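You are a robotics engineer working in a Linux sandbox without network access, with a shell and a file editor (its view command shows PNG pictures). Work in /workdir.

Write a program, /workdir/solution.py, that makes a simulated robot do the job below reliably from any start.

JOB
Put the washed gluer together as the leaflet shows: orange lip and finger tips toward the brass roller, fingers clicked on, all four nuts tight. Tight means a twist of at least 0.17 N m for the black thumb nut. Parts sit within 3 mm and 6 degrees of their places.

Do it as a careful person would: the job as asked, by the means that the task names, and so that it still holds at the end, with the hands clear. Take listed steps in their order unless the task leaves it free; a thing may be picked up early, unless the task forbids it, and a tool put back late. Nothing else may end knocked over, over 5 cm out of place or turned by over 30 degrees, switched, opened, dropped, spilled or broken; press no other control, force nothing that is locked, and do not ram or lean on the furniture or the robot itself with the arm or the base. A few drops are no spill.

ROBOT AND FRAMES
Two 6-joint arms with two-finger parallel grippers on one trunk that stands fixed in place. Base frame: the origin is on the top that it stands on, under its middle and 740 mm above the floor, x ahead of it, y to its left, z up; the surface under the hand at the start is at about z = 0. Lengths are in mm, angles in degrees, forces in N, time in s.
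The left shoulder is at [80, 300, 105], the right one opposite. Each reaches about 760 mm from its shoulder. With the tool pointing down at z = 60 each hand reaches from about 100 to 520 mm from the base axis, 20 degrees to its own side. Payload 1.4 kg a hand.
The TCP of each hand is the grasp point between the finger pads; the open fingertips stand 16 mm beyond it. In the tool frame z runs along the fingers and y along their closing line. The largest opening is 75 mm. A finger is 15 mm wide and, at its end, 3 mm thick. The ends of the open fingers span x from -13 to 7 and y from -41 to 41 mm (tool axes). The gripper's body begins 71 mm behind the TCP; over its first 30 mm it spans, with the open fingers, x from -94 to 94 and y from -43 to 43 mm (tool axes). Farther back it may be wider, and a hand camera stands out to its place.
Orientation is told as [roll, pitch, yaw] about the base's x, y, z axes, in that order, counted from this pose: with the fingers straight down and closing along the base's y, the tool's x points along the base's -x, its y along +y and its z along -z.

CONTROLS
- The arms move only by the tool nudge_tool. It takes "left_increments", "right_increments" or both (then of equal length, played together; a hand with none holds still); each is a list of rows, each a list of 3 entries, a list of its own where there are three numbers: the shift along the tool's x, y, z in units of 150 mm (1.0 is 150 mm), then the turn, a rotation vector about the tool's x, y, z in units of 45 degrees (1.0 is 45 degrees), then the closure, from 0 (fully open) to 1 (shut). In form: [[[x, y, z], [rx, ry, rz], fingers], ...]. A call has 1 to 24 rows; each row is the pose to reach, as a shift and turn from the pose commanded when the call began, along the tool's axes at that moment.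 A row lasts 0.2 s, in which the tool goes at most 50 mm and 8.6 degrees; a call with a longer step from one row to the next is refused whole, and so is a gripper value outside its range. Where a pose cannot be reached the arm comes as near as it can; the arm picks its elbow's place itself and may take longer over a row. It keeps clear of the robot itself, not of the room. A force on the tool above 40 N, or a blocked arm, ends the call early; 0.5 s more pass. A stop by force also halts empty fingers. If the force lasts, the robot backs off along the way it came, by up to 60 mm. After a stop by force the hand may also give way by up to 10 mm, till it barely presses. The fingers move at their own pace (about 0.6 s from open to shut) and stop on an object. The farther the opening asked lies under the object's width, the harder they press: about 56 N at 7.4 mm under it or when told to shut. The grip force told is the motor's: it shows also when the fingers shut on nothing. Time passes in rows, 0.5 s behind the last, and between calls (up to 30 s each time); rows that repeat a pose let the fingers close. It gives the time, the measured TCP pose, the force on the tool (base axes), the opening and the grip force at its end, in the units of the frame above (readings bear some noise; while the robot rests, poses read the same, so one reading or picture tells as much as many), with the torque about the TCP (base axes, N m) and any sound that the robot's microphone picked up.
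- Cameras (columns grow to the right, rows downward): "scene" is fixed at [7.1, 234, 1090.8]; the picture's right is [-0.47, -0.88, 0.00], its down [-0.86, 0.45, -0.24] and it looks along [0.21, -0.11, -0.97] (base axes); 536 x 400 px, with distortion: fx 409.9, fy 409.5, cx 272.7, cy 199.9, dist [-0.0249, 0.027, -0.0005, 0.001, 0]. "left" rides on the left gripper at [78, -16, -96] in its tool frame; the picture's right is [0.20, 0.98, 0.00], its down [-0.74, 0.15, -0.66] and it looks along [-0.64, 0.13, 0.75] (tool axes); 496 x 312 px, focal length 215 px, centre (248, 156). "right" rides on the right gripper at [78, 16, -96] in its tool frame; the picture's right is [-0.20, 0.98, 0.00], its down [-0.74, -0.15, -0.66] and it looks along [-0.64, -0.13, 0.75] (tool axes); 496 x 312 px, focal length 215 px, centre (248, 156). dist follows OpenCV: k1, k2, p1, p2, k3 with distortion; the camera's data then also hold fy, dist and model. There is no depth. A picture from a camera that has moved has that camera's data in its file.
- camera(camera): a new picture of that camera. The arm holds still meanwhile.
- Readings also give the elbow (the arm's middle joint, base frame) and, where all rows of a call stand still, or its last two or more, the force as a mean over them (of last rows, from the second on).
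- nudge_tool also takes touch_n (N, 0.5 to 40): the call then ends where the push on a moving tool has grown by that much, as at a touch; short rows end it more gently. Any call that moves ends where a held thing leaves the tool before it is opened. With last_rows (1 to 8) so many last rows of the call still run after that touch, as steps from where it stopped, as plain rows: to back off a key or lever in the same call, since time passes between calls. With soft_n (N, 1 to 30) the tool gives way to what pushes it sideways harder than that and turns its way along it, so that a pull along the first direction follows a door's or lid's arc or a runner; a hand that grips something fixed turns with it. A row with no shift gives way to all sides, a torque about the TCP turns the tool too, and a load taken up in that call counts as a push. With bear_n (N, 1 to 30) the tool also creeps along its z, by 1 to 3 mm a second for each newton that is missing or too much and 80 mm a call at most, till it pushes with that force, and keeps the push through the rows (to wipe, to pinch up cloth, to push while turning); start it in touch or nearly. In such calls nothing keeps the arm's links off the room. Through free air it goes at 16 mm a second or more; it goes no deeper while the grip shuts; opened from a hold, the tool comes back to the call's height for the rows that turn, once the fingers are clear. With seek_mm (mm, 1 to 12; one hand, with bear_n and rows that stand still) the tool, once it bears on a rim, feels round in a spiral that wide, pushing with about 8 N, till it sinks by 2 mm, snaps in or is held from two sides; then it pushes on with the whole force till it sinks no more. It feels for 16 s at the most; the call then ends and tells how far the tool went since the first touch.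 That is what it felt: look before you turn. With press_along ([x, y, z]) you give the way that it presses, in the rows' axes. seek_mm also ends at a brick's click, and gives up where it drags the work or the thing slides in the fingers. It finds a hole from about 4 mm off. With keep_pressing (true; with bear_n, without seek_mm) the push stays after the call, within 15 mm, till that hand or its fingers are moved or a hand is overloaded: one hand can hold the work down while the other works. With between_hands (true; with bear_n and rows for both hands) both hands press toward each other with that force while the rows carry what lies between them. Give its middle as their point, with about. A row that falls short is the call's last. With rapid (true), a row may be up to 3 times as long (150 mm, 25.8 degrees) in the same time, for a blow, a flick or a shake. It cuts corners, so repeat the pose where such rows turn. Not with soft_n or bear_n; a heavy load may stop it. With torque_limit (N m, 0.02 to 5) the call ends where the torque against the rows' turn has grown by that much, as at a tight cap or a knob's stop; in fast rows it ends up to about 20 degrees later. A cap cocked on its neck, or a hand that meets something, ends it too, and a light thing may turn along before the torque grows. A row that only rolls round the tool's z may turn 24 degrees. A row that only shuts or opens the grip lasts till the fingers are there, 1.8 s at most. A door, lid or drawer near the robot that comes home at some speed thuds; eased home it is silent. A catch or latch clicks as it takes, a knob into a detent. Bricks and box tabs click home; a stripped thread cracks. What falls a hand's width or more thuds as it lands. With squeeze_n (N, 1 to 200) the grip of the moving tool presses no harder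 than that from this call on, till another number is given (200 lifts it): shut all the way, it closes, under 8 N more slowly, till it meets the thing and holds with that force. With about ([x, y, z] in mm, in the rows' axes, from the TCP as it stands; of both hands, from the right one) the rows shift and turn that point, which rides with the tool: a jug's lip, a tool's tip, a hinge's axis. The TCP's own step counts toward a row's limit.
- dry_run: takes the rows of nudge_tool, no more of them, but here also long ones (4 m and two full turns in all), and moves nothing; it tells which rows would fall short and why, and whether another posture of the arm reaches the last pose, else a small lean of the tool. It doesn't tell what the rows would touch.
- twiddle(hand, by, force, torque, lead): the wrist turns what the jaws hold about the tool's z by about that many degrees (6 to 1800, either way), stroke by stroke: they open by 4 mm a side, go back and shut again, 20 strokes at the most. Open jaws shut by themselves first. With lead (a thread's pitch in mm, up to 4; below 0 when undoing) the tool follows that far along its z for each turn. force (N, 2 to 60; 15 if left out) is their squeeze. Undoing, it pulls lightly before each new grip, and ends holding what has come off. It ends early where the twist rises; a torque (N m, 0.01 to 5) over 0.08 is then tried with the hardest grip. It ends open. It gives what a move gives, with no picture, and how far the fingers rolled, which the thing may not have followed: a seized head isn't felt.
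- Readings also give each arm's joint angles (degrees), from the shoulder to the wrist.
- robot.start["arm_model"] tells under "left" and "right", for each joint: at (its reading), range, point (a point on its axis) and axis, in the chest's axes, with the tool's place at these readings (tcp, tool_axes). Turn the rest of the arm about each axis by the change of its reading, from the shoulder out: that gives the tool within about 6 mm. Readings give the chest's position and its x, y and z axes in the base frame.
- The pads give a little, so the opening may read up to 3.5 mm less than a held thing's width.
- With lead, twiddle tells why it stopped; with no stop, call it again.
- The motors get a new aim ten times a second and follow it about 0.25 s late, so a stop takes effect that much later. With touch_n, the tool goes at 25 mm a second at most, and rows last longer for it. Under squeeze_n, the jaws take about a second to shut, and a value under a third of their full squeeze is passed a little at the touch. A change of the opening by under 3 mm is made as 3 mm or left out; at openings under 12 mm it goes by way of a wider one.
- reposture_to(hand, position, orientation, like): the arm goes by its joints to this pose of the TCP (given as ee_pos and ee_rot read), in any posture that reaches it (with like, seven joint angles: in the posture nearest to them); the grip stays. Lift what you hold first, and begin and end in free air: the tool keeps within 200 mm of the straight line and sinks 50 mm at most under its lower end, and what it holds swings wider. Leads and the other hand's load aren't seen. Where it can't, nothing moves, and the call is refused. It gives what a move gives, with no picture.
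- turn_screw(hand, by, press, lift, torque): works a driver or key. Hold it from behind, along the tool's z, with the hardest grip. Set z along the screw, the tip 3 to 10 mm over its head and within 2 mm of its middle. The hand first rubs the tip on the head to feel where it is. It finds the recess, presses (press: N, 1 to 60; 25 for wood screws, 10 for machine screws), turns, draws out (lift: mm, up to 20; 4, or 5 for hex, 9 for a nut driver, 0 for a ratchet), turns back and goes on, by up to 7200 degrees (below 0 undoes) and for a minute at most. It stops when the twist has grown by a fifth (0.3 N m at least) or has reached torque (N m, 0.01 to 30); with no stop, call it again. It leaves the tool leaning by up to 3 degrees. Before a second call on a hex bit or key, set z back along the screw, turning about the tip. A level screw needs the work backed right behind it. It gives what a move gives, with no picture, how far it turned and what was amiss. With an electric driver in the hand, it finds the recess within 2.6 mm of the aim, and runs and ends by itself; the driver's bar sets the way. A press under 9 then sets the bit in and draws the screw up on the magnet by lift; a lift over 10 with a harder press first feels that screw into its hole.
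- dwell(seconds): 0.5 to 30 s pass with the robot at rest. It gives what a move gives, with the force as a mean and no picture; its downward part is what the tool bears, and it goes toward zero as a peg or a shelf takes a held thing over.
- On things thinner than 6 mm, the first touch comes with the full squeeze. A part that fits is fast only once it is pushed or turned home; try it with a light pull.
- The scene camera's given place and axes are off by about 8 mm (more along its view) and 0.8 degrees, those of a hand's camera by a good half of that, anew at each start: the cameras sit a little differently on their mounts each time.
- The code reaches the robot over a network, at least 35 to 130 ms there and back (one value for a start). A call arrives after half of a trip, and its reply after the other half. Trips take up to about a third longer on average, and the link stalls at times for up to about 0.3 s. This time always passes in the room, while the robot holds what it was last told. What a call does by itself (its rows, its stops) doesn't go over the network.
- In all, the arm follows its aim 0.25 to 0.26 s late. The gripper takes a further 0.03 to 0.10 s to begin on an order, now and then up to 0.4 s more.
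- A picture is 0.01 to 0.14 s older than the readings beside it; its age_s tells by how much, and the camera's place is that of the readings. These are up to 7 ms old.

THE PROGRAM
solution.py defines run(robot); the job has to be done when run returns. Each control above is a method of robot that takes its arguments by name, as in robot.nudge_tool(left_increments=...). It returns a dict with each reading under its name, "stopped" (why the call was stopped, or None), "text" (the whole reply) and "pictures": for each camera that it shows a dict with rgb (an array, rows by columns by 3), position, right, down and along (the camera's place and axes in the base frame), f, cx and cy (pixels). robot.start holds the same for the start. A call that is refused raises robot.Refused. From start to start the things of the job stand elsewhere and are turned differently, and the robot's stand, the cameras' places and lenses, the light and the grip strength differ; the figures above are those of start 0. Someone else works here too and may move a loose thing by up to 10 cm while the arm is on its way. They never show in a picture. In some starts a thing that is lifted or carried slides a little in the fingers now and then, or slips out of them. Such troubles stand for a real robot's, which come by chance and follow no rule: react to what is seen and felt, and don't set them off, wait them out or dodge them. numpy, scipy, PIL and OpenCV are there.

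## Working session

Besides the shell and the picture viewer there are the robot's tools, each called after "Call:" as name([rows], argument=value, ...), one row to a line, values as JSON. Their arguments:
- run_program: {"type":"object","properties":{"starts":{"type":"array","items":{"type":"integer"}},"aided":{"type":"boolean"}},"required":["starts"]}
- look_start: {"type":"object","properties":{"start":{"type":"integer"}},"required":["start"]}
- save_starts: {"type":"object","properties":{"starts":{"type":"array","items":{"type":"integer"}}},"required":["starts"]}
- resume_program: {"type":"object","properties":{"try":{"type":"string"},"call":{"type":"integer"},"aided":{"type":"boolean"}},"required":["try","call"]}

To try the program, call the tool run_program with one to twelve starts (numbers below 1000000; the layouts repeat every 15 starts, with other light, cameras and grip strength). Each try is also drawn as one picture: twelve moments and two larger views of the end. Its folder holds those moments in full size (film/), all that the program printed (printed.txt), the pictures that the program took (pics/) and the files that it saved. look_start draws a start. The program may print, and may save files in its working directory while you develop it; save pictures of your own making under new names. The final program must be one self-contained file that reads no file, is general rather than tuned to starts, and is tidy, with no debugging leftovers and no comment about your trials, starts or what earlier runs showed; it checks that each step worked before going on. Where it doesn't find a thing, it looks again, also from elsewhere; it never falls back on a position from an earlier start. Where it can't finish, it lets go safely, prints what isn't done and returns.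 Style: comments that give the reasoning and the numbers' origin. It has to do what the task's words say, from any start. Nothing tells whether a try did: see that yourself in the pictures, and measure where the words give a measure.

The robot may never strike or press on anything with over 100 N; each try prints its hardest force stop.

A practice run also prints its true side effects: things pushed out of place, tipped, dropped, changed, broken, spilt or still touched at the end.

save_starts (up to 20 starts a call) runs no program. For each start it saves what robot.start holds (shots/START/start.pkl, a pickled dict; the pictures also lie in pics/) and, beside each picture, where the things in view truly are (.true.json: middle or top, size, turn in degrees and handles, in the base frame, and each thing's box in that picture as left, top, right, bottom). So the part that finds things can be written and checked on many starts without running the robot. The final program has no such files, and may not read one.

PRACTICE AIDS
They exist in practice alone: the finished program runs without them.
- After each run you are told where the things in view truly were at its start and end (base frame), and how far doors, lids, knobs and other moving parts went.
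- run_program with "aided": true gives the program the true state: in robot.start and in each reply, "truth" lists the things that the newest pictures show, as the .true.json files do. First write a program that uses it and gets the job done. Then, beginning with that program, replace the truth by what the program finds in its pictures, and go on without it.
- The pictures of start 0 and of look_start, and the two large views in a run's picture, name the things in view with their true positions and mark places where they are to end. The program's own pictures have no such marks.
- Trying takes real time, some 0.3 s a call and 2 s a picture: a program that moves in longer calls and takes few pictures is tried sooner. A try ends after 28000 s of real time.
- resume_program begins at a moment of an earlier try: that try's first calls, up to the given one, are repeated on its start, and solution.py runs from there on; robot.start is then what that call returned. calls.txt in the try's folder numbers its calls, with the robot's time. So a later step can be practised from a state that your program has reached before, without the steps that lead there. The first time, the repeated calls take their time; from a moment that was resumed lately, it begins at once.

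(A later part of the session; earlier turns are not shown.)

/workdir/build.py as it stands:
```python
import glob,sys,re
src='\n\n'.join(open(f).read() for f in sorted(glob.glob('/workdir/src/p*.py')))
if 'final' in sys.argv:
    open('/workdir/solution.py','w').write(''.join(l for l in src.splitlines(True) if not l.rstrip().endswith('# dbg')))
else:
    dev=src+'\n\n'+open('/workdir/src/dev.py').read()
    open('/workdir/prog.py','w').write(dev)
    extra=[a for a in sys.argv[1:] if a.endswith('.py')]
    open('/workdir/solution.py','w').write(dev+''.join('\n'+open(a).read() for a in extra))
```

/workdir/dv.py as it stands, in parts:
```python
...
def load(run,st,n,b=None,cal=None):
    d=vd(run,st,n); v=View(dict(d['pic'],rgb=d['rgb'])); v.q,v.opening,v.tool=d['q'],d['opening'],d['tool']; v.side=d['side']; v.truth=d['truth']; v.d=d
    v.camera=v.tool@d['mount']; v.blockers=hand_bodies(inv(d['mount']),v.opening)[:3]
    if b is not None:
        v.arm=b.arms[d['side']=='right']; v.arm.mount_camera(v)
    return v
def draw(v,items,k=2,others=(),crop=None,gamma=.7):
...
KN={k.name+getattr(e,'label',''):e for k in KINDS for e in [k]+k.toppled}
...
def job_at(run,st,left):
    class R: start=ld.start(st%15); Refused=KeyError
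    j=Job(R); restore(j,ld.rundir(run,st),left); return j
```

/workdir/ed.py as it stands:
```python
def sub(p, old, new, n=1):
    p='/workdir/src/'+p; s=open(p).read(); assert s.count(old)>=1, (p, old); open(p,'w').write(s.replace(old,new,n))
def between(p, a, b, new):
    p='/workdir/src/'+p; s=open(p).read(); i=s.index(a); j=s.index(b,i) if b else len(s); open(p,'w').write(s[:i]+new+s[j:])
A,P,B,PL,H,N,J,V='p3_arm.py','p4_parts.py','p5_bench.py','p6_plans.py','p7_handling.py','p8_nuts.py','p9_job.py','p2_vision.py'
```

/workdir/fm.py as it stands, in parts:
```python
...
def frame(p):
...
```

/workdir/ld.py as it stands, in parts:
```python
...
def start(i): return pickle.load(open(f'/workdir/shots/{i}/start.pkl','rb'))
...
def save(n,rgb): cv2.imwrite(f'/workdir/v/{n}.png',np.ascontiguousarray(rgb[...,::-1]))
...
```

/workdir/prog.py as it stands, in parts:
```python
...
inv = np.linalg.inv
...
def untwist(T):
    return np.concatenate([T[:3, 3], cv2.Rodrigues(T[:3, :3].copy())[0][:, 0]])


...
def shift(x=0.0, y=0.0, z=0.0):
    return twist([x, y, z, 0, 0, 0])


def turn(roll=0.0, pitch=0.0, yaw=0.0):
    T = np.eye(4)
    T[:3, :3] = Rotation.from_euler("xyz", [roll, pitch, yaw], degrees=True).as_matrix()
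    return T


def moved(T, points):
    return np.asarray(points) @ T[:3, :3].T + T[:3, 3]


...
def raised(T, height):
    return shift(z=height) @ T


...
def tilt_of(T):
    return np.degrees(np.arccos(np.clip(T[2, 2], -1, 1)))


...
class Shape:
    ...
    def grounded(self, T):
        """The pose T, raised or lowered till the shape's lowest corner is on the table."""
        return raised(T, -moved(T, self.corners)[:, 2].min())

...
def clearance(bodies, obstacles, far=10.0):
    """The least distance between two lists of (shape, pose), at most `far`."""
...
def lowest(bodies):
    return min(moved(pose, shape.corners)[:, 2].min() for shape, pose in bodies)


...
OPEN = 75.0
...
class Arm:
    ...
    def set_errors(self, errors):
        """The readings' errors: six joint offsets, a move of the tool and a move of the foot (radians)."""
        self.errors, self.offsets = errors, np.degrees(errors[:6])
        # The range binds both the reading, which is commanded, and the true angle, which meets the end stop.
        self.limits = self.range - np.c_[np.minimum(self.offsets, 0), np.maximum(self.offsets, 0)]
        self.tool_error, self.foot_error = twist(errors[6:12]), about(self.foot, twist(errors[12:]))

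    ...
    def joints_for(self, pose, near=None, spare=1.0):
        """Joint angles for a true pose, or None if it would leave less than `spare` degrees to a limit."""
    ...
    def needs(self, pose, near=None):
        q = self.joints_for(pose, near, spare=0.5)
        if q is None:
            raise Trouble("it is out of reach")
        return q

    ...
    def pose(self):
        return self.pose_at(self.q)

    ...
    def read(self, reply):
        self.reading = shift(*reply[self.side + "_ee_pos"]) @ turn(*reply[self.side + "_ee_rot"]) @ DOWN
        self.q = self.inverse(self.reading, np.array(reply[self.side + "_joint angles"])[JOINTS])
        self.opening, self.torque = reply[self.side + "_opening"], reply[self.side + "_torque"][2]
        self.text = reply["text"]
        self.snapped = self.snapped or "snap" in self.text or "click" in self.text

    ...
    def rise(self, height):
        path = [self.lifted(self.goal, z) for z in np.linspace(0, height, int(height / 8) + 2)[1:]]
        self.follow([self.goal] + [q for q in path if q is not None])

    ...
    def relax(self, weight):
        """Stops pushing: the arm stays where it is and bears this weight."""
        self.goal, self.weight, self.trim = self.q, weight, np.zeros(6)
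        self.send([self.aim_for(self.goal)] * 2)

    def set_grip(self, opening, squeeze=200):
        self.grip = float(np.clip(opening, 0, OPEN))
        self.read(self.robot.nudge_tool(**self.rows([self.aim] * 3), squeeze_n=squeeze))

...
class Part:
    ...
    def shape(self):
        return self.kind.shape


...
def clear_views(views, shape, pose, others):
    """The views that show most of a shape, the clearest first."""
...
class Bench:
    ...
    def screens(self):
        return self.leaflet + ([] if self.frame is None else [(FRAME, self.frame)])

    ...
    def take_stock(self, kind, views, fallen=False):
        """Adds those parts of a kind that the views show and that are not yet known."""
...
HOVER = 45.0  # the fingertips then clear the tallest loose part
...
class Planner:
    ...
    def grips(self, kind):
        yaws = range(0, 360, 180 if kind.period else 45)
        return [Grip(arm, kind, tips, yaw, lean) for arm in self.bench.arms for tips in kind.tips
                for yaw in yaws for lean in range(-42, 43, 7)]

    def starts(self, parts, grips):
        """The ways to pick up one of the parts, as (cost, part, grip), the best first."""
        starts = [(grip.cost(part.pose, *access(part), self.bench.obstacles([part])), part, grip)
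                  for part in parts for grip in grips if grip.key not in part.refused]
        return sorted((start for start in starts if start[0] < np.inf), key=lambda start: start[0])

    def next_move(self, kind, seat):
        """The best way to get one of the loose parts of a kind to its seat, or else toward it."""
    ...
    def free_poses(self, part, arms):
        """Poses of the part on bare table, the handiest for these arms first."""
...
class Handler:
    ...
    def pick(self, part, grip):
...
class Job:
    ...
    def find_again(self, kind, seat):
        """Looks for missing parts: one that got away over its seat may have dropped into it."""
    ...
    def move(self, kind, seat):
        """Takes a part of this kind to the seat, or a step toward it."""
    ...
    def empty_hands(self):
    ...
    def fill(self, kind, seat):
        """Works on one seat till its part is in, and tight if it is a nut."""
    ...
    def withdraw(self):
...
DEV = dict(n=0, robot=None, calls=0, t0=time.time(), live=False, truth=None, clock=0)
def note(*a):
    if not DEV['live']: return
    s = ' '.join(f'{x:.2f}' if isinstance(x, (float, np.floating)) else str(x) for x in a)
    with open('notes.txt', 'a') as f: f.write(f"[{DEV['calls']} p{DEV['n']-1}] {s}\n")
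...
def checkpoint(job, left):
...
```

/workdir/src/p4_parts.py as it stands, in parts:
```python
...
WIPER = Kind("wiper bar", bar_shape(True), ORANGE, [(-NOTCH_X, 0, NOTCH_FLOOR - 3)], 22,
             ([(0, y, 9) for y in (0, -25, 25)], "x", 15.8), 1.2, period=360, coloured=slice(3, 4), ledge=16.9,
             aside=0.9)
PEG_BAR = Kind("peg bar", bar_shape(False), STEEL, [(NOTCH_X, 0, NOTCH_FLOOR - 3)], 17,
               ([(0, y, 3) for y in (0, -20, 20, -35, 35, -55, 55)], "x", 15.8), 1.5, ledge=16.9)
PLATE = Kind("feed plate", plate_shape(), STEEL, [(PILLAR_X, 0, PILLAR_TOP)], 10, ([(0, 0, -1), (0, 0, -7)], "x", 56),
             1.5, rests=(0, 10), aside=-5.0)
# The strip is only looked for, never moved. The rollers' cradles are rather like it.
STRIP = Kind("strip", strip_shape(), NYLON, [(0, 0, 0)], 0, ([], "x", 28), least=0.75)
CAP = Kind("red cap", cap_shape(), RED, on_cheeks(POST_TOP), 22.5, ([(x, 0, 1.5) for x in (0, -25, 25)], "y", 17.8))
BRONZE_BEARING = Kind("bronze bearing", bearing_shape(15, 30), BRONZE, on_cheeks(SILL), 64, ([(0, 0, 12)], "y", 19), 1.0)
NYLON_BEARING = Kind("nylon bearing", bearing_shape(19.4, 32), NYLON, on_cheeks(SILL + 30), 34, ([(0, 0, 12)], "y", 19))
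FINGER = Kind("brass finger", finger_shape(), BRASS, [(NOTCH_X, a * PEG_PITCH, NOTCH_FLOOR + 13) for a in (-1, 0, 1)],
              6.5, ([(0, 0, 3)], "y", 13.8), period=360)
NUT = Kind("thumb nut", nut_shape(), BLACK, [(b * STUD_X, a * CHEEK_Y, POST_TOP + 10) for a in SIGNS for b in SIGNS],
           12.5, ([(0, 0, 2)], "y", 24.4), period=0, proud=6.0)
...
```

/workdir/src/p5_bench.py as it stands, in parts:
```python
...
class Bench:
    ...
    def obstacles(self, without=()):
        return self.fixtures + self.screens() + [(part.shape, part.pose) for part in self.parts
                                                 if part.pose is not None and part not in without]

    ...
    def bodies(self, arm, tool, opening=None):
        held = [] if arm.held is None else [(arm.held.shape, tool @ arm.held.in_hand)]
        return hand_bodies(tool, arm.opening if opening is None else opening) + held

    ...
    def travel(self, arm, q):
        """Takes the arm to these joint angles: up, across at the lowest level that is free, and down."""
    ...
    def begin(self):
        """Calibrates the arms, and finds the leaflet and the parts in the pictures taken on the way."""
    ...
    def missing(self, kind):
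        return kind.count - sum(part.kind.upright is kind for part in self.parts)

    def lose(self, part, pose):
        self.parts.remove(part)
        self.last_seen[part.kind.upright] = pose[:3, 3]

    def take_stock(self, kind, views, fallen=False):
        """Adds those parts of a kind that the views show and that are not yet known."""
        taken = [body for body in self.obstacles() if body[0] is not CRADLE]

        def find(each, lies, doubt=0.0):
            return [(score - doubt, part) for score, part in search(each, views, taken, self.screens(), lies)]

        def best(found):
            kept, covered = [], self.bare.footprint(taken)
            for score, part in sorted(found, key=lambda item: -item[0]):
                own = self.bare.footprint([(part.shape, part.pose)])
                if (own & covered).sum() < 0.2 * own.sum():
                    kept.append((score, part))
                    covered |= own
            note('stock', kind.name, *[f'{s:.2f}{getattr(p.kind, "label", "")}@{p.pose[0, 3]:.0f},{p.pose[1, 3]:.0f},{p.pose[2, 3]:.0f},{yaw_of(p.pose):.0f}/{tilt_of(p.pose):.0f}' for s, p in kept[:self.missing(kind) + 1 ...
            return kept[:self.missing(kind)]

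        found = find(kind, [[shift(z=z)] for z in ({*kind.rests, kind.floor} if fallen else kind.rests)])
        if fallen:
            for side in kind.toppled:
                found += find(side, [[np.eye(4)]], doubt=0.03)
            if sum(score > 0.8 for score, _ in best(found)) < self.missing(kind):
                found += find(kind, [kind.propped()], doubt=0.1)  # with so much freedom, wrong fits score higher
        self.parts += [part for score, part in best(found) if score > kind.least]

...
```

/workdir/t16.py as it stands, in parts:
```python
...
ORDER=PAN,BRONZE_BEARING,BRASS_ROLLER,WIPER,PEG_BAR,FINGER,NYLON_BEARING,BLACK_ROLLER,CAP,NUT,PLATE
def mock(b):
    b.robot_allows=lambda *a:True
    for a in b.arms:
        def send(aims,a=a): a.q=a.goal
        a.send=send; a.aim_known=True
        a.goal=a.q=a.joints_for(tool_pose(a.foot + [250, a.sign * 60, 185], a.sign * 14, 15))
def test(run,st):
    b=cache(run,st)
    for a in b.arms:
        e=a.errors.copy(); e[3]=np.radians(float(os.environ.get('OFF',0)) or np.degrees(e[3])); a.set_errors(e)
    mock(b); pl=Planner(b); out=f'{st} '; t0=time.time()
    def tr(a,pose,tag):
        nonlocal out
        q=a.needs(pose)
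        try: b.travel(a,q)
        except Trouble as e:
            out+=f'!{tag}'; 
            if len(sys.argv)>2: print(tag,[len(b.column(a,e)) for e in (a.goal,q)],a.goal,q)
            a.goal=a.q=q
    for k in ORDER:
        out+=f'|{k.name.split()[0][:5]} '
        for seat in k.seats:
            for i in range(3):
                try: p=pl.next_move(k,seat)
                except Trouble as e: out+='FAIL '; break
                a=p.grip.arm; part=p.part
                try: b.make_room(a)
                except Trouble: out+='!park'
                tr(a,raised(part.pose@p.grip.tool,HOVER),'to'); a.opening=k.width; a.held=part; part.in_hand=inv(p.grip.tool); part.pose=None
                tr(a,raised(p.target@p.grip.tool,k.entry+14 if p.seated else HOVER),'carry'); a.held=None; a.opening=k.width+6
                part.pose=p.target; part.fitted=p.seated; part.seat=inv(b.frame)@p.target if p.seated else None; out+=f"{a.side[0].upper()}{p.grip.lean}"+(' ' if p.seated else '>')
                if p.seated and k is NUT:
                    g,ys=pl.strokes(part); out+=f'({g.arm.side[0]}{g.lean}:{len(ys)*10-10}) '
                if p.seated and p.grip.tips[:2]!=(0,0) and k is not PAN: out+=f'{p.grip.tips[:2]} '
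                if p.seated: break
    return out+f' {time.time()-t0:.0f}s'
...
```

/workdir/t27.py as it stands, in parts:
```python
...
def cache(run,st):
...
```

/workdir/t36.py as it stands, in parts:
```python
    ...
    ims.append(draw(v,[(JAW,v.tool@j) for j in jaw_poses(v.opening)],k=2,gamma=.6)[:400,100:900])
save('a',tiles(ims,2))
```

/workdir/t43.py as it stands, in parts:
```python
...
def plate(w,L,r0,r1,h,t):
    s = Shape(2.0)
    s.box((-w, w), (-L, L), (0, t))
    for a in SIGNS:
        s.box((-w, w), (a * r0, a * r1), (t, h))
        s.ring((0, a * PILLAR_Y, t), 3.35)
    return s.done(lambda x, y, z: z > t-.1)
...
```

```bash
cd /workdir && export OMP_NUM_THREADS=1 OPENBLAS_NUM_THREADS=1 && python3 build.py && grep -n "stock\|TROUBLE\|step" runs/024_start42/notes.txt | sed -n 12,40p | cut -c1-200; for s in 43 45; do echo; grep -n "stock feed\|TROUBLE\|step 1 " runs/024_start$s/notes.txt | cut -c1-200; done
```

```text
85:[106 p33] step 19 clock 105.70
115:[135 p40] step 18 clock 176.00
140:[171 p47] step 17 clock 226.30
156:[196 p52] TROUBLE it is not where it was
157:[212 p57] stock bronze bearing 0.87@130,59,-1,38 0.44@394,199,-0,-30
182:[254 p64] step 16 clock 361.40
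210:[284 p71] step 15 clock 408.60
238:[317 p78] step 14 clock 461.10
266:[348 p85] step 13 clock 511.90
277:[362 p88] TROUBLE stopped in row 5 (right hand): the held thing left the tool; the commanded pose is now the measured one
278:[380 p93] stock brass finger 0.72@403,-75,-0,-112 0.35@384,219,-0,97
312:[429 p101] step 12 clock 621.30
367:[557 p115] TROUBLE it does not sit in its place
415:[671 p125] TROUBLE it does not sit in its place
468:[781 p137] TROUBLE it does not sit in its place
523:[899 p150] TROUBLE it does not sit in its place
698:[1266 p175] TROUBLE it does not go in
850:[1572 p196] TROUBLE it does not go in
868:[1607 p202] TROUBLE the pose is out of reach
924:[1734 p216] TROUBLE it does not sit in its place
973:[1838 p227] TROUBLE it does not sit in its place

78:[106 p33] stock feed plate 0.91@135,-104,-1,5
796:[1417 p182] step 1 clock 2499.10
809:[1438 p186] TROUBLE stopped in row 5 (left hand): the held thing left the tool; the commanded pose is now the measured one
811:[1439 p186] TROUBLE in recovery stopped in row 1 (left hand): the held thing left the tool; the commanded pose is now the measured one
820:[1468 p195] stock feed plate 0.44@329,307,10,-1 0.42@384,308,-0,-1
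821:[1513 p209] stock feed plate 0.50@337,308,-0,-2 0.39@385,310,-0,-2
822:[1513 p209] TROUBLE there is no way to take it there
836:[1549 p219] stock feed plate 0.44@328,307,10,-1 0.43@385,310,-0,-1
837:[1594 p233] stock feed plate 0.50@336,308,-1,-2 0.37@382,319,-0,-2
838:[1594 p233] TROUBLE there is no way to take it there
851:[1627 p242] stock feed plate 0.43@328,307,10,-2 0.40@375,309,9,-1
852:[1672 p256] stock feed plate 0.48@336,306,-0,-1 0.39@385,308,0,-2
853:[1672 p256] TROUBLE there is no way to take it there
867:[1708 p266] stock feed plate 0.44@384,308,-0,-1 0.42@328,308,10,-1
868:[1753 p280] stock feed plate 0.50@336,306,0,-1 0.39@385,308,-0,-2
869:[1753 p280] TROUBLE there is no way to take it there
882:[1786 p289] stock feed plate 0.43@328,307,10,-1 0.41@375,309,9,-1
883:[1831 p303] stock feed plate 0.51@337,326,0,-2 0.39@384,319,0,-1
884:[1831 p303] TROUBLE there is no way to take it there
898:[1867 p313] stock feed plate 0.43@374,289,10,-1
899:[1912 p327] stock feed plate 0.51@337,305,0,-1 0.36@385,300,-0,-1
900:[1912 p327] TROUBLE there is no way to take it there
913:[1945 p336] stock feed plate 0.42@335,289,-0,-1 0.41@382,307,0,-1
914:[1990 p350] stock feed plate 0.49@335,307,-0,-1 0.39@384,318,-0,-1
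915:[1990 p350] TROUBLE there is no way to take it there
929:[2026 p360] stock feed plate 0.41@335,290,-0,-0 0.40@384,309,-0,-1
930:[2071 p374] stock feed plate 0.49@336,326,10,-2 0.40@386,310,-0,-2
931:[2071 p374] TROUBLE there is no way to take it there
944:[2104 p383] stock feed plate 0.42@384,307,0,-1 0.41@335,289,0,-1
945:[2149 p397] stock feed plate 0.49@338,316,-0,-1 0.37@386,309,-0,-2
946:[2149 p397] TROUBLE there is no way to take it there
960:[2185 p407] stock feed plate 0.43@330,310,9,-1 0.40@384,307,-0,-1
961:[2230 p421] stock feed plate 0.50@338,326,0,-2 0.40@385,308,0,-2
962:[2230 p421] TROUBLE there is no way to take it there
975:[2263 p430] stock feed plate 0.43@330,309,9,-1 0.39@383,307,-0,-1
976:[2308 p444] stock feed plate 0.50@337,308,-0,-2 0.37@384,318,0,-1
977:[2308 p444] TROUBLE there is no way to take it there

64:[84 p26] stock feed plate 0.96@215,-203,9,169
120:[138 p36] TROUBLE it is not where it was
328:[431 p95] TROUBLE the hand is held up
840:[1502 p194] step 1 clock 2541.80
851:[1517 p197] TROUBLE stopped in row 15 (right hand): the held thing left the tool; the commanded pose is now the measured one
860:[1548 p206] stock feed plate 0.61@204,30,9,163
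871:[1560 p209] TROUBLE it does not sit in the fingers as it should
906:[1617 p218] TROUBLE it does not sit in the fingers as it should
922:[1643 p222] TROUBLE it does not sit in the fingers as it should
939:[1668 p227] TROUBLE it does not sit in the fingers as it should
949:[1685 p230] TROUBLE it is not where it was
951:[1705 p236] stock feed plate 0.62@208,29,9,163
962:[1720 p239] TROUBLE it does not sit in the fingers as it should
978:[1745 p243] TROUBLE it does not sit in the fingers as it should
995:[1772 p248] TROUBLE it does not sit in the fingers as it should
1042:[1834 p260] TROUBLE it does not sit in its place
1050:[1850 p263] TROUBLE it is not in the frame
1059:[1876 p272] stock feed plate 0.53@350,301,-0,177
1060:[1899 p279] stock feed plate 0.54@348,290,-0,-3
1061:[1899 p279] TROUBLE there is no way to take it there
```

```bash
cd /workdir && export OMP_NUM_THREADS=1 OPENBLAS_NUM_THREADS=1 && cat > t51.py <<'EOF'
"""fallen search on recorded views: RUN ST LEFT KIND from to"""
from dv import *
import prog, sys
run,st,left=map(int,sys.argv[1:4]); k=KN[sys.argv[4]]; a,z=map(int,sys.argv[5:7])
j=job_at(run,st,left); b=j.bench
V=[load(run,st,n,b) for n in range(a,z+1)]
w=V[0].d['world']; b.frame=w['frame']
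b.parts=[Part(KN[n],p) for n,p,ih,f in w['parts'] if p is not None]
prog.note=lambda *a: print(*a)
n0=len(b.parts); t0=time.time(); b.take_stock(k,V,fallen=True); print(time.time()-t0)
new=b.parts[n0:]
if new:
    C=clear_views(V,new[0].shape,new[0].pose,b.screens())[:3]
    save(tiles([draw(v,[(new[0].shape,new[0].pose)],k=4,crop=(new[0].pose[:3,3],*((200,160) if k.shape.radius>50 else (90,70)))) for v in C],3),'v/a.png')
EOF
python3 t51.py 24 42 13 "brass finger" 89 93; cp v/a.png v/b.png; python3 t51.py 24 45 1 "feed plate" 198 206; cp v/a.png v/c.png;  python3 t51.py 24 43 1 "feed plate" 187 195; python3 t51.py 24 43 1 "feed plate" 196 209; python3 t51.py 24 45 1 "feed plate" 264 272;
```

```text
stock brass finger 0.73(180, 0)@403,-75,-0,-108/0 0.35@384,219,-0,97/0
stock brass finger 0.75@404,-73,2,-107/14 0.35@384,219,-0,97/0
87.63453388214111
stock feed plate 0.61@204,30,10,163/0
stock feed plate 0.61@204,30,10,163/0
18.460036516189575
stock feed plate 0.50@335,310,-0,-1/0 0.40@385,311,-0,-1/0
stock feed plate 0.50@335,310,-0,-1/0 0.40@385,311,-0,-1/0
17.62760853767395
stock feed plate 0.52@336,317,0,-2/0 0.41@386,307,-0,-1/0
stock feed plate 0.52@336,317,0,-2/0 0.41@386,307,-0,-1/0
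18.793373107910156
stock feed plate 0.57@350,304,-0,-3/0 0.49@399,302,0,-2/0
stock feed plate 0.57@350,304,-0,-3/0 0.49@399,302,0,-2/0
17.752404928207397Traceback (most recent call last):
  File "/workdir/t51.py", line 14, in <module>
    save(tiles([draw(v,[(new[0].shape,new[0].pose)],k=4,crop=(new[0].pose[:3,3],*((200,160) if k.shape.radius>50 else (90,70)))) for v in C],3),'v/a.png')
    ~~~~^^^^^^^^^^^^^^^^^^^^^^^^^^^^^^^^^^^^^^^^^^^^^^^^^^^^^^^^^^^^^^^^^^^^^^^^^^^^^^^^^^^^^^^^^^^^^^^^^^^^^^^^^^^^^^^^^^^^^^^^^^^^^^^^^^^^^^^^^^^^^^^^^^
  File "/workdir/ld.py", line 11, in save
    def save(n,rgb): cv2.imwrite(f'/workdir/v/{n}.png',np.ascontiguousarray(rgb[...,::-1]))
                                                                            ~~~^^^^^^^^^^
TypeError: string indices must be integers, not 'tuple'
Traceback (most recent call last):
  File "/workdir/t51.py", line 14, in <module>
    save(tiles([draw(v,[(new[0].shape,new[0].pose)],k=4,crop=(new[0].pose[:3,3],*((200,160) if k.shape.radius>50 else (90,70)))) for v in C],3),'v/a.png')
    ~~~~^^^^^^^^^^^^^^^^^^^^^^^^^^^^^^^^^^^^^^^^^^^^^^^^^^^^^^^^^^^^^^^^^^^^^^^^^^^^^^^^^^^^^^^^^^^^^^^^^^^^^^^^^^^^^^^^^^^^^^^^^^^^^^^^^^^^^^^^^^^^^^^^^^
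  File "/workdir/ld.py", line 11, in save
    def save(n,rgb): cv2.imwrite(f'/workdir/v/{n}.png',np.ascontiguousarray(rgb[...,::-1]))
                                                                            ~~~^^^^^^^^^^
TypeError: string indices must be integers, not 'tuple'
Traceback (most recent call last):
  File "/workdir/t51.py", line 14, in <module>
    save(tiles([draw(v,[(new[0].shape,new[0].pose)],k=4,crop=(new[0].pose[:3,3],*((200,160) if k.shape.radius>50 else (90,70)))) for v in C],3),'v/a.png')
    ~~~~^^^^^^^^^^^^^^^^^^^^^^^^^^^^^^^^^^^^^^^^^^^^^^^^^^^^^^^^^^^^^^^^^^^^^^^^^^^^^^^^^^^^^^^^^^^^^^^^^^^^^^^^^^^^^^^^^^^^^^^^^^^^^^^^^^^^^^^^^^^^^^^^^^
  File "/workdir/ld.py", line 11, in save
    def save(n,rgb): cv2.imwrite(f'/workdir/v/{n}.png',np.ascontiguousarray(rgb[...,::-1]))
                                                                            ~~~^^^^^^^^^^
TypeError: string indices must be integers, not 'tuple'
```

```bash
cd /workdir && export OMP_NUM_THREADS=1 OPENBLAS_NUM_THREADS=1 && cat ld.py | head -30; python3 - <<'EOF'
from ed import *
sub(B,"            if sum(score > 0.8 for score, _ in best(found)) < self.missing(kind):","            if kind.shape.radius > 35 and sum(score > 0.8 for score, _ in best(found)) < self.missing(kind):")
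sub(P,"1.5, rests=(0, 10), aside=-5.0)","1.5, rests=(0, 10), aside=-5.0, least=0.65)")
sub(P,"""# The strip is only looked for, never moved. The rollers' cradles are rather like it.""","""# The strip is only looked for, never moved. The rollers' cradles look rather like it, and like the plate.""")
s=open('t51.py').read().replace("save(tiles(","save('a',tiles(").replace(",3),'v/a.png')",",3))"); open('t51.py','w').write(s)
s=open('t16.py').read().replace("p.seated","(p.purpose=='seat')").replace("""f"{a.side[0].upper()}{p.grip.lean}"+(' ' if (p.purpose=='seat') else '>')""","""f"{a.side[0].upper()}{p.grip.lean}"+(' ' if p.purpose=='seat' else '>')"""); open('t16.py','w').write(s)
EOF
python3 build.py; cat t27.py | head -20; python3 t51.py 24 42 13 "brass finger" 89 93
```

```text
import pickle, json, numpy as np, cv2
def start(i): return pickle.load(open(f'/workdir/shots/{i}/start.pkl','rb'))
def truth(i):
    T={}
    out=[]
    for c in ('scene','left','right'):
        for t in json.load(open(f'/workdir/shots/{i}/pics/000_{c}.true.json'))['things']:
            k=(t['name'],tuple(t['centre']))
            if k not in T: T[k]=1; out.append(t)
    return out
def save(n,rgb): cv2.imwrite(f'/workdir/v/{n}.png',np.ascontiguousarray(rgb[...,::-1]))
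def log(run):
    import glob
    return pickle.load(open(glob.glob(f'/workdir/runs/{run:03d}_*/log.pkl')[0],'rb'))
def up(im,k,rot=True):
    im=cv2.resize(im,None,fx=k,fy=k,interpolation=cv2.INTER_CUBIC)
    return np.ascontiguousarray(im[::-1,::-1]) if rot else im
def grid(ims,n):
    ims=list(ims); h=max(i.shape[0] for i in ims); w=max(i.shape[1] for i in ims)
    ims=[np.pad(i,((0,h-i.shape[0]),(0,w-i.shape[1]),(0,0))) for i in ims]
    while len(ims)%n: ims.append(ims[0]*0)
    return np.vstack([np.hstack(ims[k:k+n]) for k in range(0,len(ims),n)])
def gam(im,g=0.7): return (255*(im/255.)**g).astype('uint8')
def logs(run,st): return pickle.load(open(f'/workdir/runs/{run:03d}_start{st}/log.pkl','rb'))
def rundir(run,st=None):
    import glob
    return sorted(glob.glob(f'/workdir/runs/{run:03d}_start{"*" if st is None else st}'))[0]
def vd(run,st,n):
    d=pickle.load(open(f'{rundir(run,st)}/views/{n:03d}.pkl','rb')); d['rgb']=cv2.imdecode(d['png'],1); return d
def nviews(run,st):
from dv import *
import sys
def cache(run,st):
    f=f'/tmp/stocked_{st}.pkl'
    if not os.path.exists(f):
        b=stocked(run,st); pickle.dump(b.bare,open(f,'wb'))
        return b
    b=calibrated(run,st); L,P=pickle.load(open(ld.rundir(run,st)+'/found.pkl','rb'))
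    if run==12:
        for a in b.arms:
            e=a.errors.copy(); e[14]+=2.1; a.set_errors(e)
    b.leaflet=[(LEAFLET,l) for l in L]; b.parts=[Part(KN[n],p) for n,p in P]; b.bare=pickle.load(open(f,'rb'))
    b.fixtures += [(CRADLE, part.pose) for part in b.parts if part.kind in (BRASS_ROLLER, BLACK_ROLLER)]
    return b
J=[(13,s) for s in (17,18,19,24,26,28,29)]+[(12,s) for s in (15,16,20,21,22,23,25,27)]
if __name__=='__main__':
  for run,st in J:
    if st not in (26,16,22,27,15,23): continue
    b=cache(run,st); k=PEG_BAR; part=[p for p in b.parts if p.kind is k][0]
    print(st,'frame',b.frame[:2,3],yaw_of(b.frame).round(1),'bar',part.pose[:2,3],yaw_of(part.pose).round())
stock brass finger 0.73(180, 0)@403,-75,-0,-108/0 0.35@384,219,-0,97/0
5.35683536529541
```

View /workdir/v/a.png

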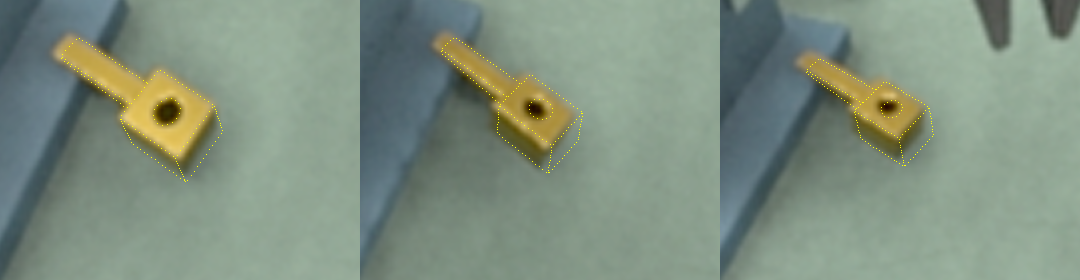

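```bash
cd /workdir && export OMP_NUM_THREADS=1 OPENBLAS_NUM_THREADS=1 && python3 - <<'EOF'
s=open('t16.py').read()
s=s.replace("    mock(b); pl=Planner(b)","    b.parts.append(Part(STRIP,shift(226,-174)))\n    mock(b); pl=Planner(b)").replace("for i in range(3):","for i in range(4):")
open('t16.py','w').write(s)
EOF
cat > t52.py <<'EOF'
"""plans for plate via strip"""
from t16 import *
def plate(run,st,off):
    b=cache(run,st)
    for a in b.arms:
        e=a.errors.copy(); e[3]=np.radians(off); a.set_errors(e)
    mock(b); pl=Planner(b); out=f'{st%15} off {off}: '
    part=[p for p in b.parts if p.kind is PLATE][0]
    b.parts=[part,Part(STRIP,shift(226,-174))]
    for k in ORDER[:-1]:
        for seat in k.seats:
            p=Part(k,b.frame@seat); p.seat=seat; p.fitted=True; b.parts.append(p)
    for i in range(4):
        try: p=pl.next_move(PLATE,PLATE.seats[0])
        except Trouble as e: return out+'FAIL'
        a=p.grip.arm; out+=f'{p.purpose} {p.grip.key} {p.target[:3,3].round()} c{p.cost:.1f}; '
        try:
            b.travel(a,a.needs(raised(part.pose@p.grip.tool,HOVER))); a.opening=56; a.held=part; part.in_hand=inv(p.grip.tool); part.pose=None
            b.travel(a,a.needs(raised(p.target@p.grip.tool,24 if p.purpose=='seat' else HOVER)))
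        except Trouble: out+='!WAY '
        a.held=None; part.pose=p.target
        if p.purpose=='seat': break
    return out
if __name__=='__main__':
    from multiprocessing import Pool
    from t27 import J
    for o in Pool(2).starmap(plate,[(r,s,off) for r,s in J for off in (-4,3)]): print(o)
EOF
time python3 t52.py
```

```text
2 off -4: seat ('right', (0, 0, -7), 180, 7) [287.  57.  63.] c2.4; 
2 off 3: seat ('right', (0, 0, -7), 180, 7) [287.  57.  63.] c2.1; 
3 off -4: seat ('right', (0, 0, -7), 180, 7) [277.  59.  63.] c2.3; 
3 off 3: seat ('right', (0, 0, -7), 180, 7) [277.  59.  63.] c2.1; 
4 off -4: rest ('right', (0, 0, -1), 0, 14) [ 226. -174.   10.] c2.0; seat ('right', (0, 0, -7), 0, 7) [284.  61.  63.] c2.5; 
4 off 3: rest ('right', (0, 0, -1), 0, 14) [ 226. -174.   10.] c2.0; seat ('right', (0, 0, -7), 0, 7) [284.  61.  63.] c2.2; 
9 off -4: rest ('right', (0, 0, -1), 0, 0) [ 226. -174.   10.] c2.0; seat ('right', (0, 0, -7), 0, 7) [284.  60.  63.] c2.4; 
9 off 3: rest ('right', (0, 0, -1), 0, 0) [ 226. -174.   10.] c1.9; seat ('right', (0, 0, -7), 0, 7) [284.  60.  63.] c2.1; 
11 off -4: seat ('right', (0, 0, -7), 180, 14) [294.  52.  63.] c2.5; 
11 off 3: seat ('right', (0, 0, -7), 180, 7) [294.  52.  63.] c2.3; 
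13 off -4: rest ('right', (0, 0, -1), 0, 0) [ 226. -174.   10.] c1.3; seat ('right', (0, 0, -7), 0, 7) [284.  55.  63.] c2.4; 
13 off 3: rest ('right', (0, 0, -1), 0, 0) [ 226. -174.   10.] c1.3; seat ('right', (0, 0, -7), 0, 7) [284.  55.  63.] c2.1; 
14 off -4: rest ('right', (0, 0, -1), 0, 0) [ 226. -174.   10.] c1.9; seat ('right', (0, 0, -7), 0, 7) [286.  57.  63.] c2.3; 
14 off 3: rest ('right', (0, 0, -1), 0, 0) [ 226. -174.   10.] c1.8; seat ('right', (0, 0, -7), 0, 7) [286.  57.  63.] c2.1; 
0 off -4: seat ('right', (0, 0, -7), 180, 7) [291.  49.  63.] c2.4; 
0 off 3: seat ('right', (0, 0, -7), 180, 7) [291.  49.  63.] c2.2; 
1 off -4: seat ('right', (0, 0, -7), 0, 14) [299.  63.  63.] c2.5; 
1 off 3: seat ('right', (0, 0, -7), 0, 7) [299.  63.  63.] c2.3; 
5 off -4: rest ('right', (0, 0, -1), 0, 0) [ 226. -174.   10.] c1.7; seat ('right', (0, 0, -7), 0, 7) [281.  61.  63.] c2.4; 
5 off 3: rest ('right', (0, 0, -1), 0, 0) [ 226. -174.   10.] c1.6; seat ('right', (0, 0, -7), 0, 7) [281.  61.  63.] c2.1; 
6 off -4: rest ('left', (0, 0, -1), 180, 21) [ 226. -174.   10.] c4.5; seat ('right', (0, 0, -7), 0, 7) [268.  65.  63.] c2.4; 
6 off 3: rest ('left', (0, 0, -1), 180, 21) [ 226. -174.   10.] c4.5; seat ('right', (0, 0, -7), 0, 7) [268.  65.  63.] c2.1; 
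7 off -4: rest ('right', (0, 0, -1), 0, 0) [ 226. -174.   10.] c1.9; seat ('right', (0, 0, -7), 0, 14) [293.  63.  63.] c2.5; 
7 off 3: rest ('right', (0, 0, -1), 0, 0) [ 226. -174.   10.] c1.8; seat ('right', (0, 0, -7), 0, 7) [293.  63.  63.] c2.2; 
8 off -4: rest ('right', (0, 0, -1), 0, 0) [ 226. -174.   10.] c1.6; seat ('right', (0, 0, -7), 0, 7) [275.  58.  63.] c2.2; 
8 off 3: rest ('right', (0, 0, -1), 0, 0) [ 226. -174.   10.] c1.5; seat ('right', (0, 0, -7), 0, 7) [275.  58.  63.] c2.0; 
10 off -4: seat ('right', (0, 0, -7), 0, 7) [288.  57.  63.] c2.4; 
10 off 3: seat ('right', (0, 0, -7), 0, 7) [288.  57.  63.] c2.2; 
12 off -4: rest ('right', (0, 0, -1), 0, 0) [ 226. -174.   10.] c1.4; seat ('right', (0, 0, -7), 0, 7) [286.  63.  63.] c2.5; 
12 off 3: rest ('right', (0, 0, -1), 0, 0) [ 226. -174.   10.] c1.4; seat ('right', (0, 0, -7), 0, 7) [286.  63.  63.] c2.2; 
real	0m37.579s
user	1m11.226s
sys	0m0.226s
```

```bash
cd /workdir && export OMP_NUM_THREADS=1 OPENBLAS_NUM_THREADS=1 && cat > exp_topple.py <<'EOF'
@guarded
def run(robot):
    job = Job(robot); b, h, pl = job.bench, job.handler, job.planner
    DEV['world'] = lambda: dict(frame=b.frame, parts=[(p.kind.name + getattr(p.kind, 'label', ''), p.pose, p.in_hand, p.seat is not None) for p in b.parts], leaflet=[p for _, p in b.leaflet])
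    b.begin()
    checkpoint(job, 19)
    rng = np.random.default_rng(int(abs(robot.start['left_ee_pos'][0] * 10)))
    kinds = [FINGER, BRONZE_BEARING, CAP, NUT, WIPER, PEG_BAR, NYLON_BEARING]
    rng.shuffle(kinds)
    job.fill(PLATE, PLATE.seats[0])
    for kind in kinds[:5]:
        try:
            loose = [p for p in b.parts if p.kind is kind]
            _, part, grip = pl.starts(loose, pl.grips(kind))[0]
            note('## DROP', kind.name, grip.key)
            h.pick(part, grip); arm = grip.arm
            poses = pl.free_poses(part, [arm])[:40]
            for k in range(3000):
                long = kind.shape.radius > 60
                tilt = turn(0 if long else rng.uniform(-70, 70), rng.uniform(-70, 70) * (kind is not CAP))
                if tilt_of(tilt) < (60 if kind.shape.radius < 35 else 50) - k / 200: continue
                T = raised(kind.shape.grounded(poses[rng.integers(len(poses))] @ tilt), 48)
                q = arm.joints_for(T @ inv(part.in_hand), spare=4)
                if q is not None and lowest(b.bodies(arm, T @ inv(part.in_hand))) > 42 and clearance(b.bodies(arm, T @ inv(part.in_hand)), b.obstacles(), 15.) > 14: break
            note('## tilt', k, untwist(tilt)[3:] * 57.3, T[:3, 3])
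            b.travel(arm, q); arm.relax(0.); arm.set_grip(OPEN); arm.held = None; arm.load_point = np.zeros(3); b.lose(part, T)
            arm.rise(30)
        except job.troubles as t:
            note('TROUBLE in drop', t); job.empty_hands()
        for i in range(9):
            try:
                if b.missing(kind): job.find_again(kind, kind.seats[0])
                if b.missing(kind): note('## NOT FOUND'); break
                if not any(p.kind.upright is kind and p.kind is not kind for p in b.parts): note('## UPRIGHT', i); break
                job.move(kind, kind.seats[0])
            except job.troubles as t:
                note('TROUBLE', t); job.empty_hands()
        else: note('## GAVE UP')
    job.withdraw()
EOF
python3 build.py exp_topple.py
```

```text
(no output)
```

Call:
run_program(starts=[43,36,42,45,47,49], aided=true)

```text
start 43: the program ran to its end; ended at 1579 s after 992 calls; force stops 0; side effects: none; picture: runs/025_start43/film.png
truly, at the start (base frame, mm): bronze bearing middle [166.0, 401.0, 15.0], turned -105.0 degrees; nylon bearing middle [293.0, -378.0, 16.0], turned -65.0 degrees; red cheek cap middle [192.0, 479.0, 5.0], turned -122.0 degrees; bronze bearing middle [364.0, 505.0, 15.0], turned -79.0 degrees; nylon bearing middle [490.0, -349.0, 16.0], turned -101.0 degrees; red cheek cap middle [176.0, -310.0, 5.0], turned -99.0 degrees; steel glue pan middle [202.0, 286.0, 12.0], turned -75.0 degrees; brass glue roller middle [324.0, 315.0, 25.0], turned -90.0 degrees; black rubber roller middle [396.0, 315.0, 25.0], turned -90.0 degrees; orange wiper bar middle [303.0, -193.0, 8.0], turned -88.0 degrees; peg bar middle [357.0, -208.0, 11.0], turned -86.0 degrees; steel feed plate middle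 [143.0, -102.0, 7.0], turned -84.0 degrees; black thumb nut middle [165.0, 162.0, 7.0], turned -113.0 degrees; black thumb nut middle [194.0, 101.0, 7.0], turned -76.0 degrees; black thumb nut middle [185.0, 29.0, 7.0], turned -108.0 degrees; black thumb nut middle [219.0, -24.0, 7.0], turned -89.0 degrees
truly, at the end (base frame, mm): bronze bearing middle [166.0, 401.0, 15.0], turned -105.0 degrees; nylon bearing middle [293.0, -378.0, 16.0], turned -65.0 degrees; red cheek cap middle [192.0, 479.0, 5.0], turned -122.0 degrees; bronze bearing middle [364.0, 505.0, 15.0], turned -79.0 degrees; nylon bearing middle [490.0, -349.0, 16.0], turned -101.0 degrees; red cheek cap middle [176.0, -310.0, 5.0], turned -99.0 degrees; steel glue pan middle [202.0, 286.0, 12.0], turned -75.0 degrees; brass glue roller middle [324.0, 315.0, 25.0], turned -90.0 degrees; black rubber roller middle [396.0, 315.0, 25.0], turned -90.0 degrees; orange wiper bar middle [303.0, -193.0, 8.0], turned -88.0 degrees; peg bar middle [357.0, -208.0, 11.0], turned -86.0 degrees; steel feed plate middle [208.0, -175.0, 15.0], turned -90.0 degrees; black thumb nut middle [165.0, 162.0, 7.0], turned -113.0 degrees; black thumb nut middle [194.0, 101.0, 7.0], turned -76.0 degrees; black thumb nut middle [185.0, 29.0, 7.0], turned -108.0 degrees; black thumb nut middle [219.0, -24.0, 7.0], turned -89.0 degrees
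CRASH <run_path>.Trouble: feed plate: there is no way to take it there

start 36: the program ran to its end; ended at 555 s after 330 calls; force stops 0; side effects: none; picture: runs/025_start36/film.png
truly, at the start (base frame, mm): bronze bearing middle [227.0, 400.0, 15.0], turned -100.0 degrees; nylon bearing middle [235.0, -351.0, 16.0], turned -98.0 degrees; red cheek cap middle [428.0, 461.0, 5.0], turned -113.0 degrees; bronze bearing middle [128.0, 450.0, 15.0], turned -110.0 degrees; nylon bearing middle [478.0, -227.0, 16.0], turned -64.0 degrees; red cheek cap middle [337.0, -398.0, 5.0], turned -76.0 degrees; steel glue pan middle [178.0, 269.0, 12.0], turned -94.0 degrees; brass glue roller middle [324.0, 315.0, 25.0], turned -90.0 degrees; black rubber roller middle [396.0, 315.0, 25.0], turned -90.0 degrees; orange wiper bar middle [277.0, -195.0, 8.0], turned -95.0 degrees; peg bar middle [352.0, -207.0, 11.0], turned -84.0 degrees; steel feed plate middle [98.0, -108.0, 7.0], turned -93.0 degrees; black thumb nut middle [258.0, 235.0, 7.0], turned -98.0 degrees; black thumb nut middle [167.0, 3.0, 7.0], turned -84.0 degrees; black thumb nut middle [222.0, 107.0, 7.0], turned -93.0 degrees; black thumb nut middle [146.0, 58.0, 7.0], turned -80.0 degrees
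truly, at the end (base frame, mm): bronze bearing middle [227.0, 400.0, 15.0], turned -100.0 degrees; nylon bearing middle [235.0, -351.0, 16.0], turned -98.0 degrees; red cheek cap middle [428.0, 461.0, 5.0], turned -113.0 degrees; bronze bearing middle [128.0, 450.0, 15.0], turned -110.0 degrees; nylon bearing middle [478.0, -227.0, 16.0], turned -64.0 degrees; red cheek cap middle [337.0, -398.0, 5.0], turned -76.0 degrees; steel glue pan middle [178.0, 269.0, 12.0], turned -94.0 degrees; brass glue roller middle [324.0, 315.0, 25.0], turned -90.0 degrees; black rubber roller middle [396.0, 315.0, 25.0], turned -90.0 degrees; orange wiper bar middle [277.0, -195.0, 8.0], turned -95.0 degrees; peg bar middle [352.0, -207.0, 11.0], turned -84.0 degrees; steel feed plate middle [84.0, -71.0, 7.0], turned -96.0 degrees; black thumb nut middle [258.0, 235.0, 7.0], turned -98.0 degrees; black thumb nut middle [167.0, 3.0, 7.0], turned -84.0 degrees; black thumb nut middle [222.0, 107.0, 7.0], turned -93.0 degrees; black thumb nut middle [146.0, 58.0, 7.0], turned -80.0 degrees
CRASH <run_path>.Trouble: feed plate: the pose is out of reach

start 42: the program ran to its end; ended at 402 s after 297 calls; force stops 0; side effects: none; picture: runs/025_start42/film.png
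truly, at the start (base frame, mm): bronze bearing middle [153.0, 417.0, 15.0], turned -62.0 degrees; nylon bearing middle [288.0, -325.0, 16.0], turned -75.0 degrees; red cheek cap middle [316.0, 490.0, 5.0], turned -80.0 degrees; bronze bearing middle [231.0, 488.0, 15.0], turned -79.0 degrees; nylon bearing middle [537.0, -261.0, 16.0], turned -99.0 degrees; red cheek cap middle [170.0, -327.0, 5.0], turned -110.0 degrees; steel glue pan middle [207.0, 294.0, 12.0], turned -90.0 degrees; brass glue roller middle [324.0, 315.0, 25.0], turned -90.0 degrees; black rubber roller middle [396.0, 315.0, 25.0], turned -90.0 degrees; orange wiper bar middle [295.0, -189.0, 8.0], turned -85.0 degrees; peg bar middle [448.0, -201.0, 11.0], turned -87.0 degrees; steel feed plate middle [161.0, -142.0, 7.0], turned -86.0 degrees; black thumb nut middle [148.0, 105.0, 7.0], turned -70.0 degrees; black thumb nut middle [211.0, 127.0, 7.0], turned -80.0 degrees; black thumb nut middle [187.0, 27.0, 7.0], turned -112.0 degrees; black thumb nut middle [225.0, -85.0, 7.0], turned -77.0 degrees
truly, at the end (base frame, mm):

start 45: the program ran to its end; ended at 807 s after 533 calls; force stops 0; side effects: none; picture: runs/025_start45/film.png
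truly, at the start (base frame, mm): nylon bearing middle [336.0, -325.0, 16.0], turned -104.0 degrees; red cheek cap middle [367.0, 482.0, 5.0], turned -88.0 degrees; bronze bearing middle [199.0, 487.0, 15.0], turned -83.0 degrees; nylon bearing middle [526.0, -299.0, 16.0], turned -58.0 degrees; red cheek cap middle [270.0, -393.0, 5.0], turned -69.0 degrees; steel glue pan middle [192.0, 301.0, 12.0], turned -95.0 degrees; brass glue roller middle [324.0, 315.0, 25.0], turned -90.0 degrees; black rubber roller middle [396.0, 315.0, 25.0], turned -90.0 degrees; orange wiper bar middle [311.0, -193.0, 8.0], turned -90.0 degrees; peg bar middle [363.0, -190.0, 11.0], turned -90.0 degrees; steel feed plate middle [227.0, -197.0, 17.0], turned -98.0 degrees; black thumb nut middle [143.0, 44.0, 7.0], turned -118.0 degrees; black thumb nut middle [211.0, 172.0, 7.0], turned -89.0 degrees; black thumb nut middle [189.0, 125.0, 7.0], turned -77.0 degrees; black thumb nut middle [180.0, -55.0, 7.0], turned -85.0 degrees; brass stripper finger middle [439.0, -103.0, 7.0], turned 0.0 degrees
truly, at the end (base frame, mm): bronze bearing middle [223.0, 408.0, 15.0], turned -103.0 degrees; nylon bearing middle [228.0, -454.0, 16.0], turned -107.0 degrees; bronze bearing middle [199.0, 487.0, 15.0], turned -83.0 degrees; nylon bearing middle [526.0, -299.0, 16.0], turned -58.0 degrees; red cheek cap middle [270.0, -393.0, 5.0], turned -69.0 degrees; steel glue pan middle [192.0, 301.0, 12.0], turned -95.0 degrees; brass glue roller middle [324.0, 315.0, 25.0], turned -90.0 degrees; black rubber roller middle [396.0, 315.0, 25.0], turned -90.0 degrees; orange wiper bar middle [191.0, -114.0, 12.0], turned -166.0 degrees; peg bar middle [411.0, -259.0, 11.0], turned -89.0 degrees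; steel feed plate middle [289.0, 60.0, 70.0], turned -90.0 degrees; black thumb nut middle [143.0, 44.0, 7.0], turned -118.0 degrees; black thumb nut middle [211.0, 172.0, 7.0], turned -89.0 degrees; black thumb nut middle [189.0, 125.0, 7.0], turned -77.0 degrees; black thumb nut middle [181.0, -55.0, 7.0], turned -85.0 degrees; brass stripper finger middle [439.0, -103.0, 7.0], turned 0.0 degrees

start 47: the program ran to its end; ended at 220 s after 150 calls; force stops 0; side effects: none; picture: runs/025_start47/film.png
truly, at the start (base frame, mm): bronze bearing middle [150.0, 425.0, 15.0], turned -115.0 degrees; nylon bearing middle [207.0, -353.0, 16.0], turned -62.0 degrees; red cheek cap middle [234.0, 459.0, 5.0], turned -62.0 degrees; bronze bearing middle [344.0, 494.0, 15.0], turned -79.0 degrees; nylon bearing middle [385.0, -317.0, 16.0], turned -52.0 degrees; red cheek cap middle [312.0, -396.0, 5.0], turned -91.0 degrees; steel glue pan middle [239.0, 284.0, 12.0], turned -95.0 degrees; brass glue roller middle [324.0, 315.0, 25.0], turned -90.0 degrees; black rubber roller middle [396.0, 315.0, 25.0], turned -90.0 degrees; orange wiper bar middle [315.0, -179.0, 8.0], turned -91.0 degrees; peg bar middle [372.0, -180.0, 11.0], turned -94.0 degrees; steel feed plate middle [222.0, -163.0, 17.0], turned -96.0 degrees; black thumb nut middle [146.0, 26.0, 7.0], turned -83.0 degrees; black thumb nut middle [222.0, 115.0, 7.0], turned -98.0 degrees; black thumb nut middle [194.0, 42.0, 7.0], turned -95.0 degrees; black thumb nut middle [167.0, -49.0, 7.0], turned -99.0 degrees
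truly, at the end (base frame, mm): bronze bearing middle [150.0, 425.0, 15.0], turned -115.0 degrees; nylon bearing middle [207.0, -353.0, 16.0], turned -62.0 degrees; nylon bearing middle [184.0, -128.0, 9.0], turned -94.0 degrees; red cheek cap middle [312.0, -396.0, 5.0], turned -91.0 degrees; steel glue pan middle [239.0, 284.0, 12.0], turned -95.0 degrees; brass glue roller middle [324.0, 315.0, 25.0], turned -90.0 degrees; black rubber roller middle [396.0, 315.0, 25.0], turned -90.0 degrees; orange wiper bar middle [315.0, -179.0, 8.0], turned -91.0 degrees; peg bar middle [372.0, -180.0, 11.0], turned -94.0 degrees; steel feed plate middle [289.0, 60.0, 70.0], turned -90.0 degrees; black thumb nut middle [146.0, 26.0, 7.0], turned -83.0 degrees; black thumb nut middle [222.0, 115.0, 7.0], turned -98.0 degrees; black thumb nut middle [194.0, 42.0, 7.0], turned -95.0 degrees; black thumb nut middle [167.0, -49.0, 7.0], turned -99.0 degrees; brass stripper finger middle [418.0, -109.0, 7.0], turned -9.0 degrees; brass stripper finger middle [440.0, -169.0, 7.0], turned 5.0 degrees

start 49: the program ran to its end; ended at 843 s after 559 calls; force stops 0; side effects: none; picture: runs/025_start49/film.png
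truly, at the start (base frame, mm): bronze bearing middle [253.0, 399.0, 15.0], turned -99.0 degrees; nylon bearing middle [379.0, -282.0, 16.0], turned -79.0 degrees; red cheek cap middle [294.0, 482.0, 5.0], turned -75.0 degrees; bronze bearing middle [211.0, 504.0, 15.0], turned -67.0 degrees; nylon bearing middle [485.0, -356.0, 16.0], turned -68.0 degrees; red cheek cap middle [283.0, -390.0, 5.0], turned -108.0 degrees; steel glue pan middle [213.0, 280.0, 12.0], turned -98.0 degrees; brass glue roller middle [324.0, 315.0, 25.0], turned -90.0 degrees; black rubber roller middle [396.0, 315.0, 25.0], turned -90.0 degrees; orange wiper bar middle [291.0, -208.0, 8.0], turned -91.0 degrees; peg bar middle [453.0, -208.0, 11.0], turned -92.0 degrees; steel feed plate middle [106.0, -103.0, 7.0], turned -85.0 degrees; black thumb nut middle [166.0, 96.0, 7.0], turned -105.0 degrees; black thumb nut middle [224.0, 163.0, 7.0], turned -93.0 degrees; black thumb nut middle [186.0, 45.0, 7.0], turned -118.0 degrees; black thumb nut middle [214.0, -57.0, 7.0], turned -74.0 degrees
truly, at the end (base frame, mm): bronze bearing middle [253.0, 399.0, 15.0], turned -99.0 degrees; nylon bearing middle [379.0, -282.0, 16.0], turned -79.0 degrees; red cheek cap middle [157.0, 480.0, 5.0], turned 170.0 degrees; bronze bearing middle [211.0, 504.0, 15.0], turned -67.0 degrees; nylon bearing middle [485.0, -356.0, 16.0], turned -68.0 degrees; red cheek cap middle [283.0, -393.0, 5.0], turned -101.0 degrees; steel glue pan middle [213.0, 280.0, 12.0], turned -98.0 degrees; brass glue roller middle [324.0, 315.0, 25.0], turned -90.0 degrees; black rubber roller middle [396.0, 315.0, 25.0], turned -90.0 degrees; orange wiper bar middle [234.0, -349.0, 8.0], turned 169.0 degrees;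 peg bar middle [369.0, -369.0, 11.0], turned -51.0 degrees; steel feed plate middle [289.0, 60.0, 70.0], turned -90.0 degrees; black thumb nut middle [166.0, 96.0, 7.0], turned -105.0 degrees; black thumb nut middle [224.0, 163.0, 7.0], turned -93.0 degrees; black thumb nut middle [222.0, 426.0, 7.0], turned 41.0 degrees; black thumb nut middle [214.0, -57.0, 7.0], turned -74.0 degrees
```

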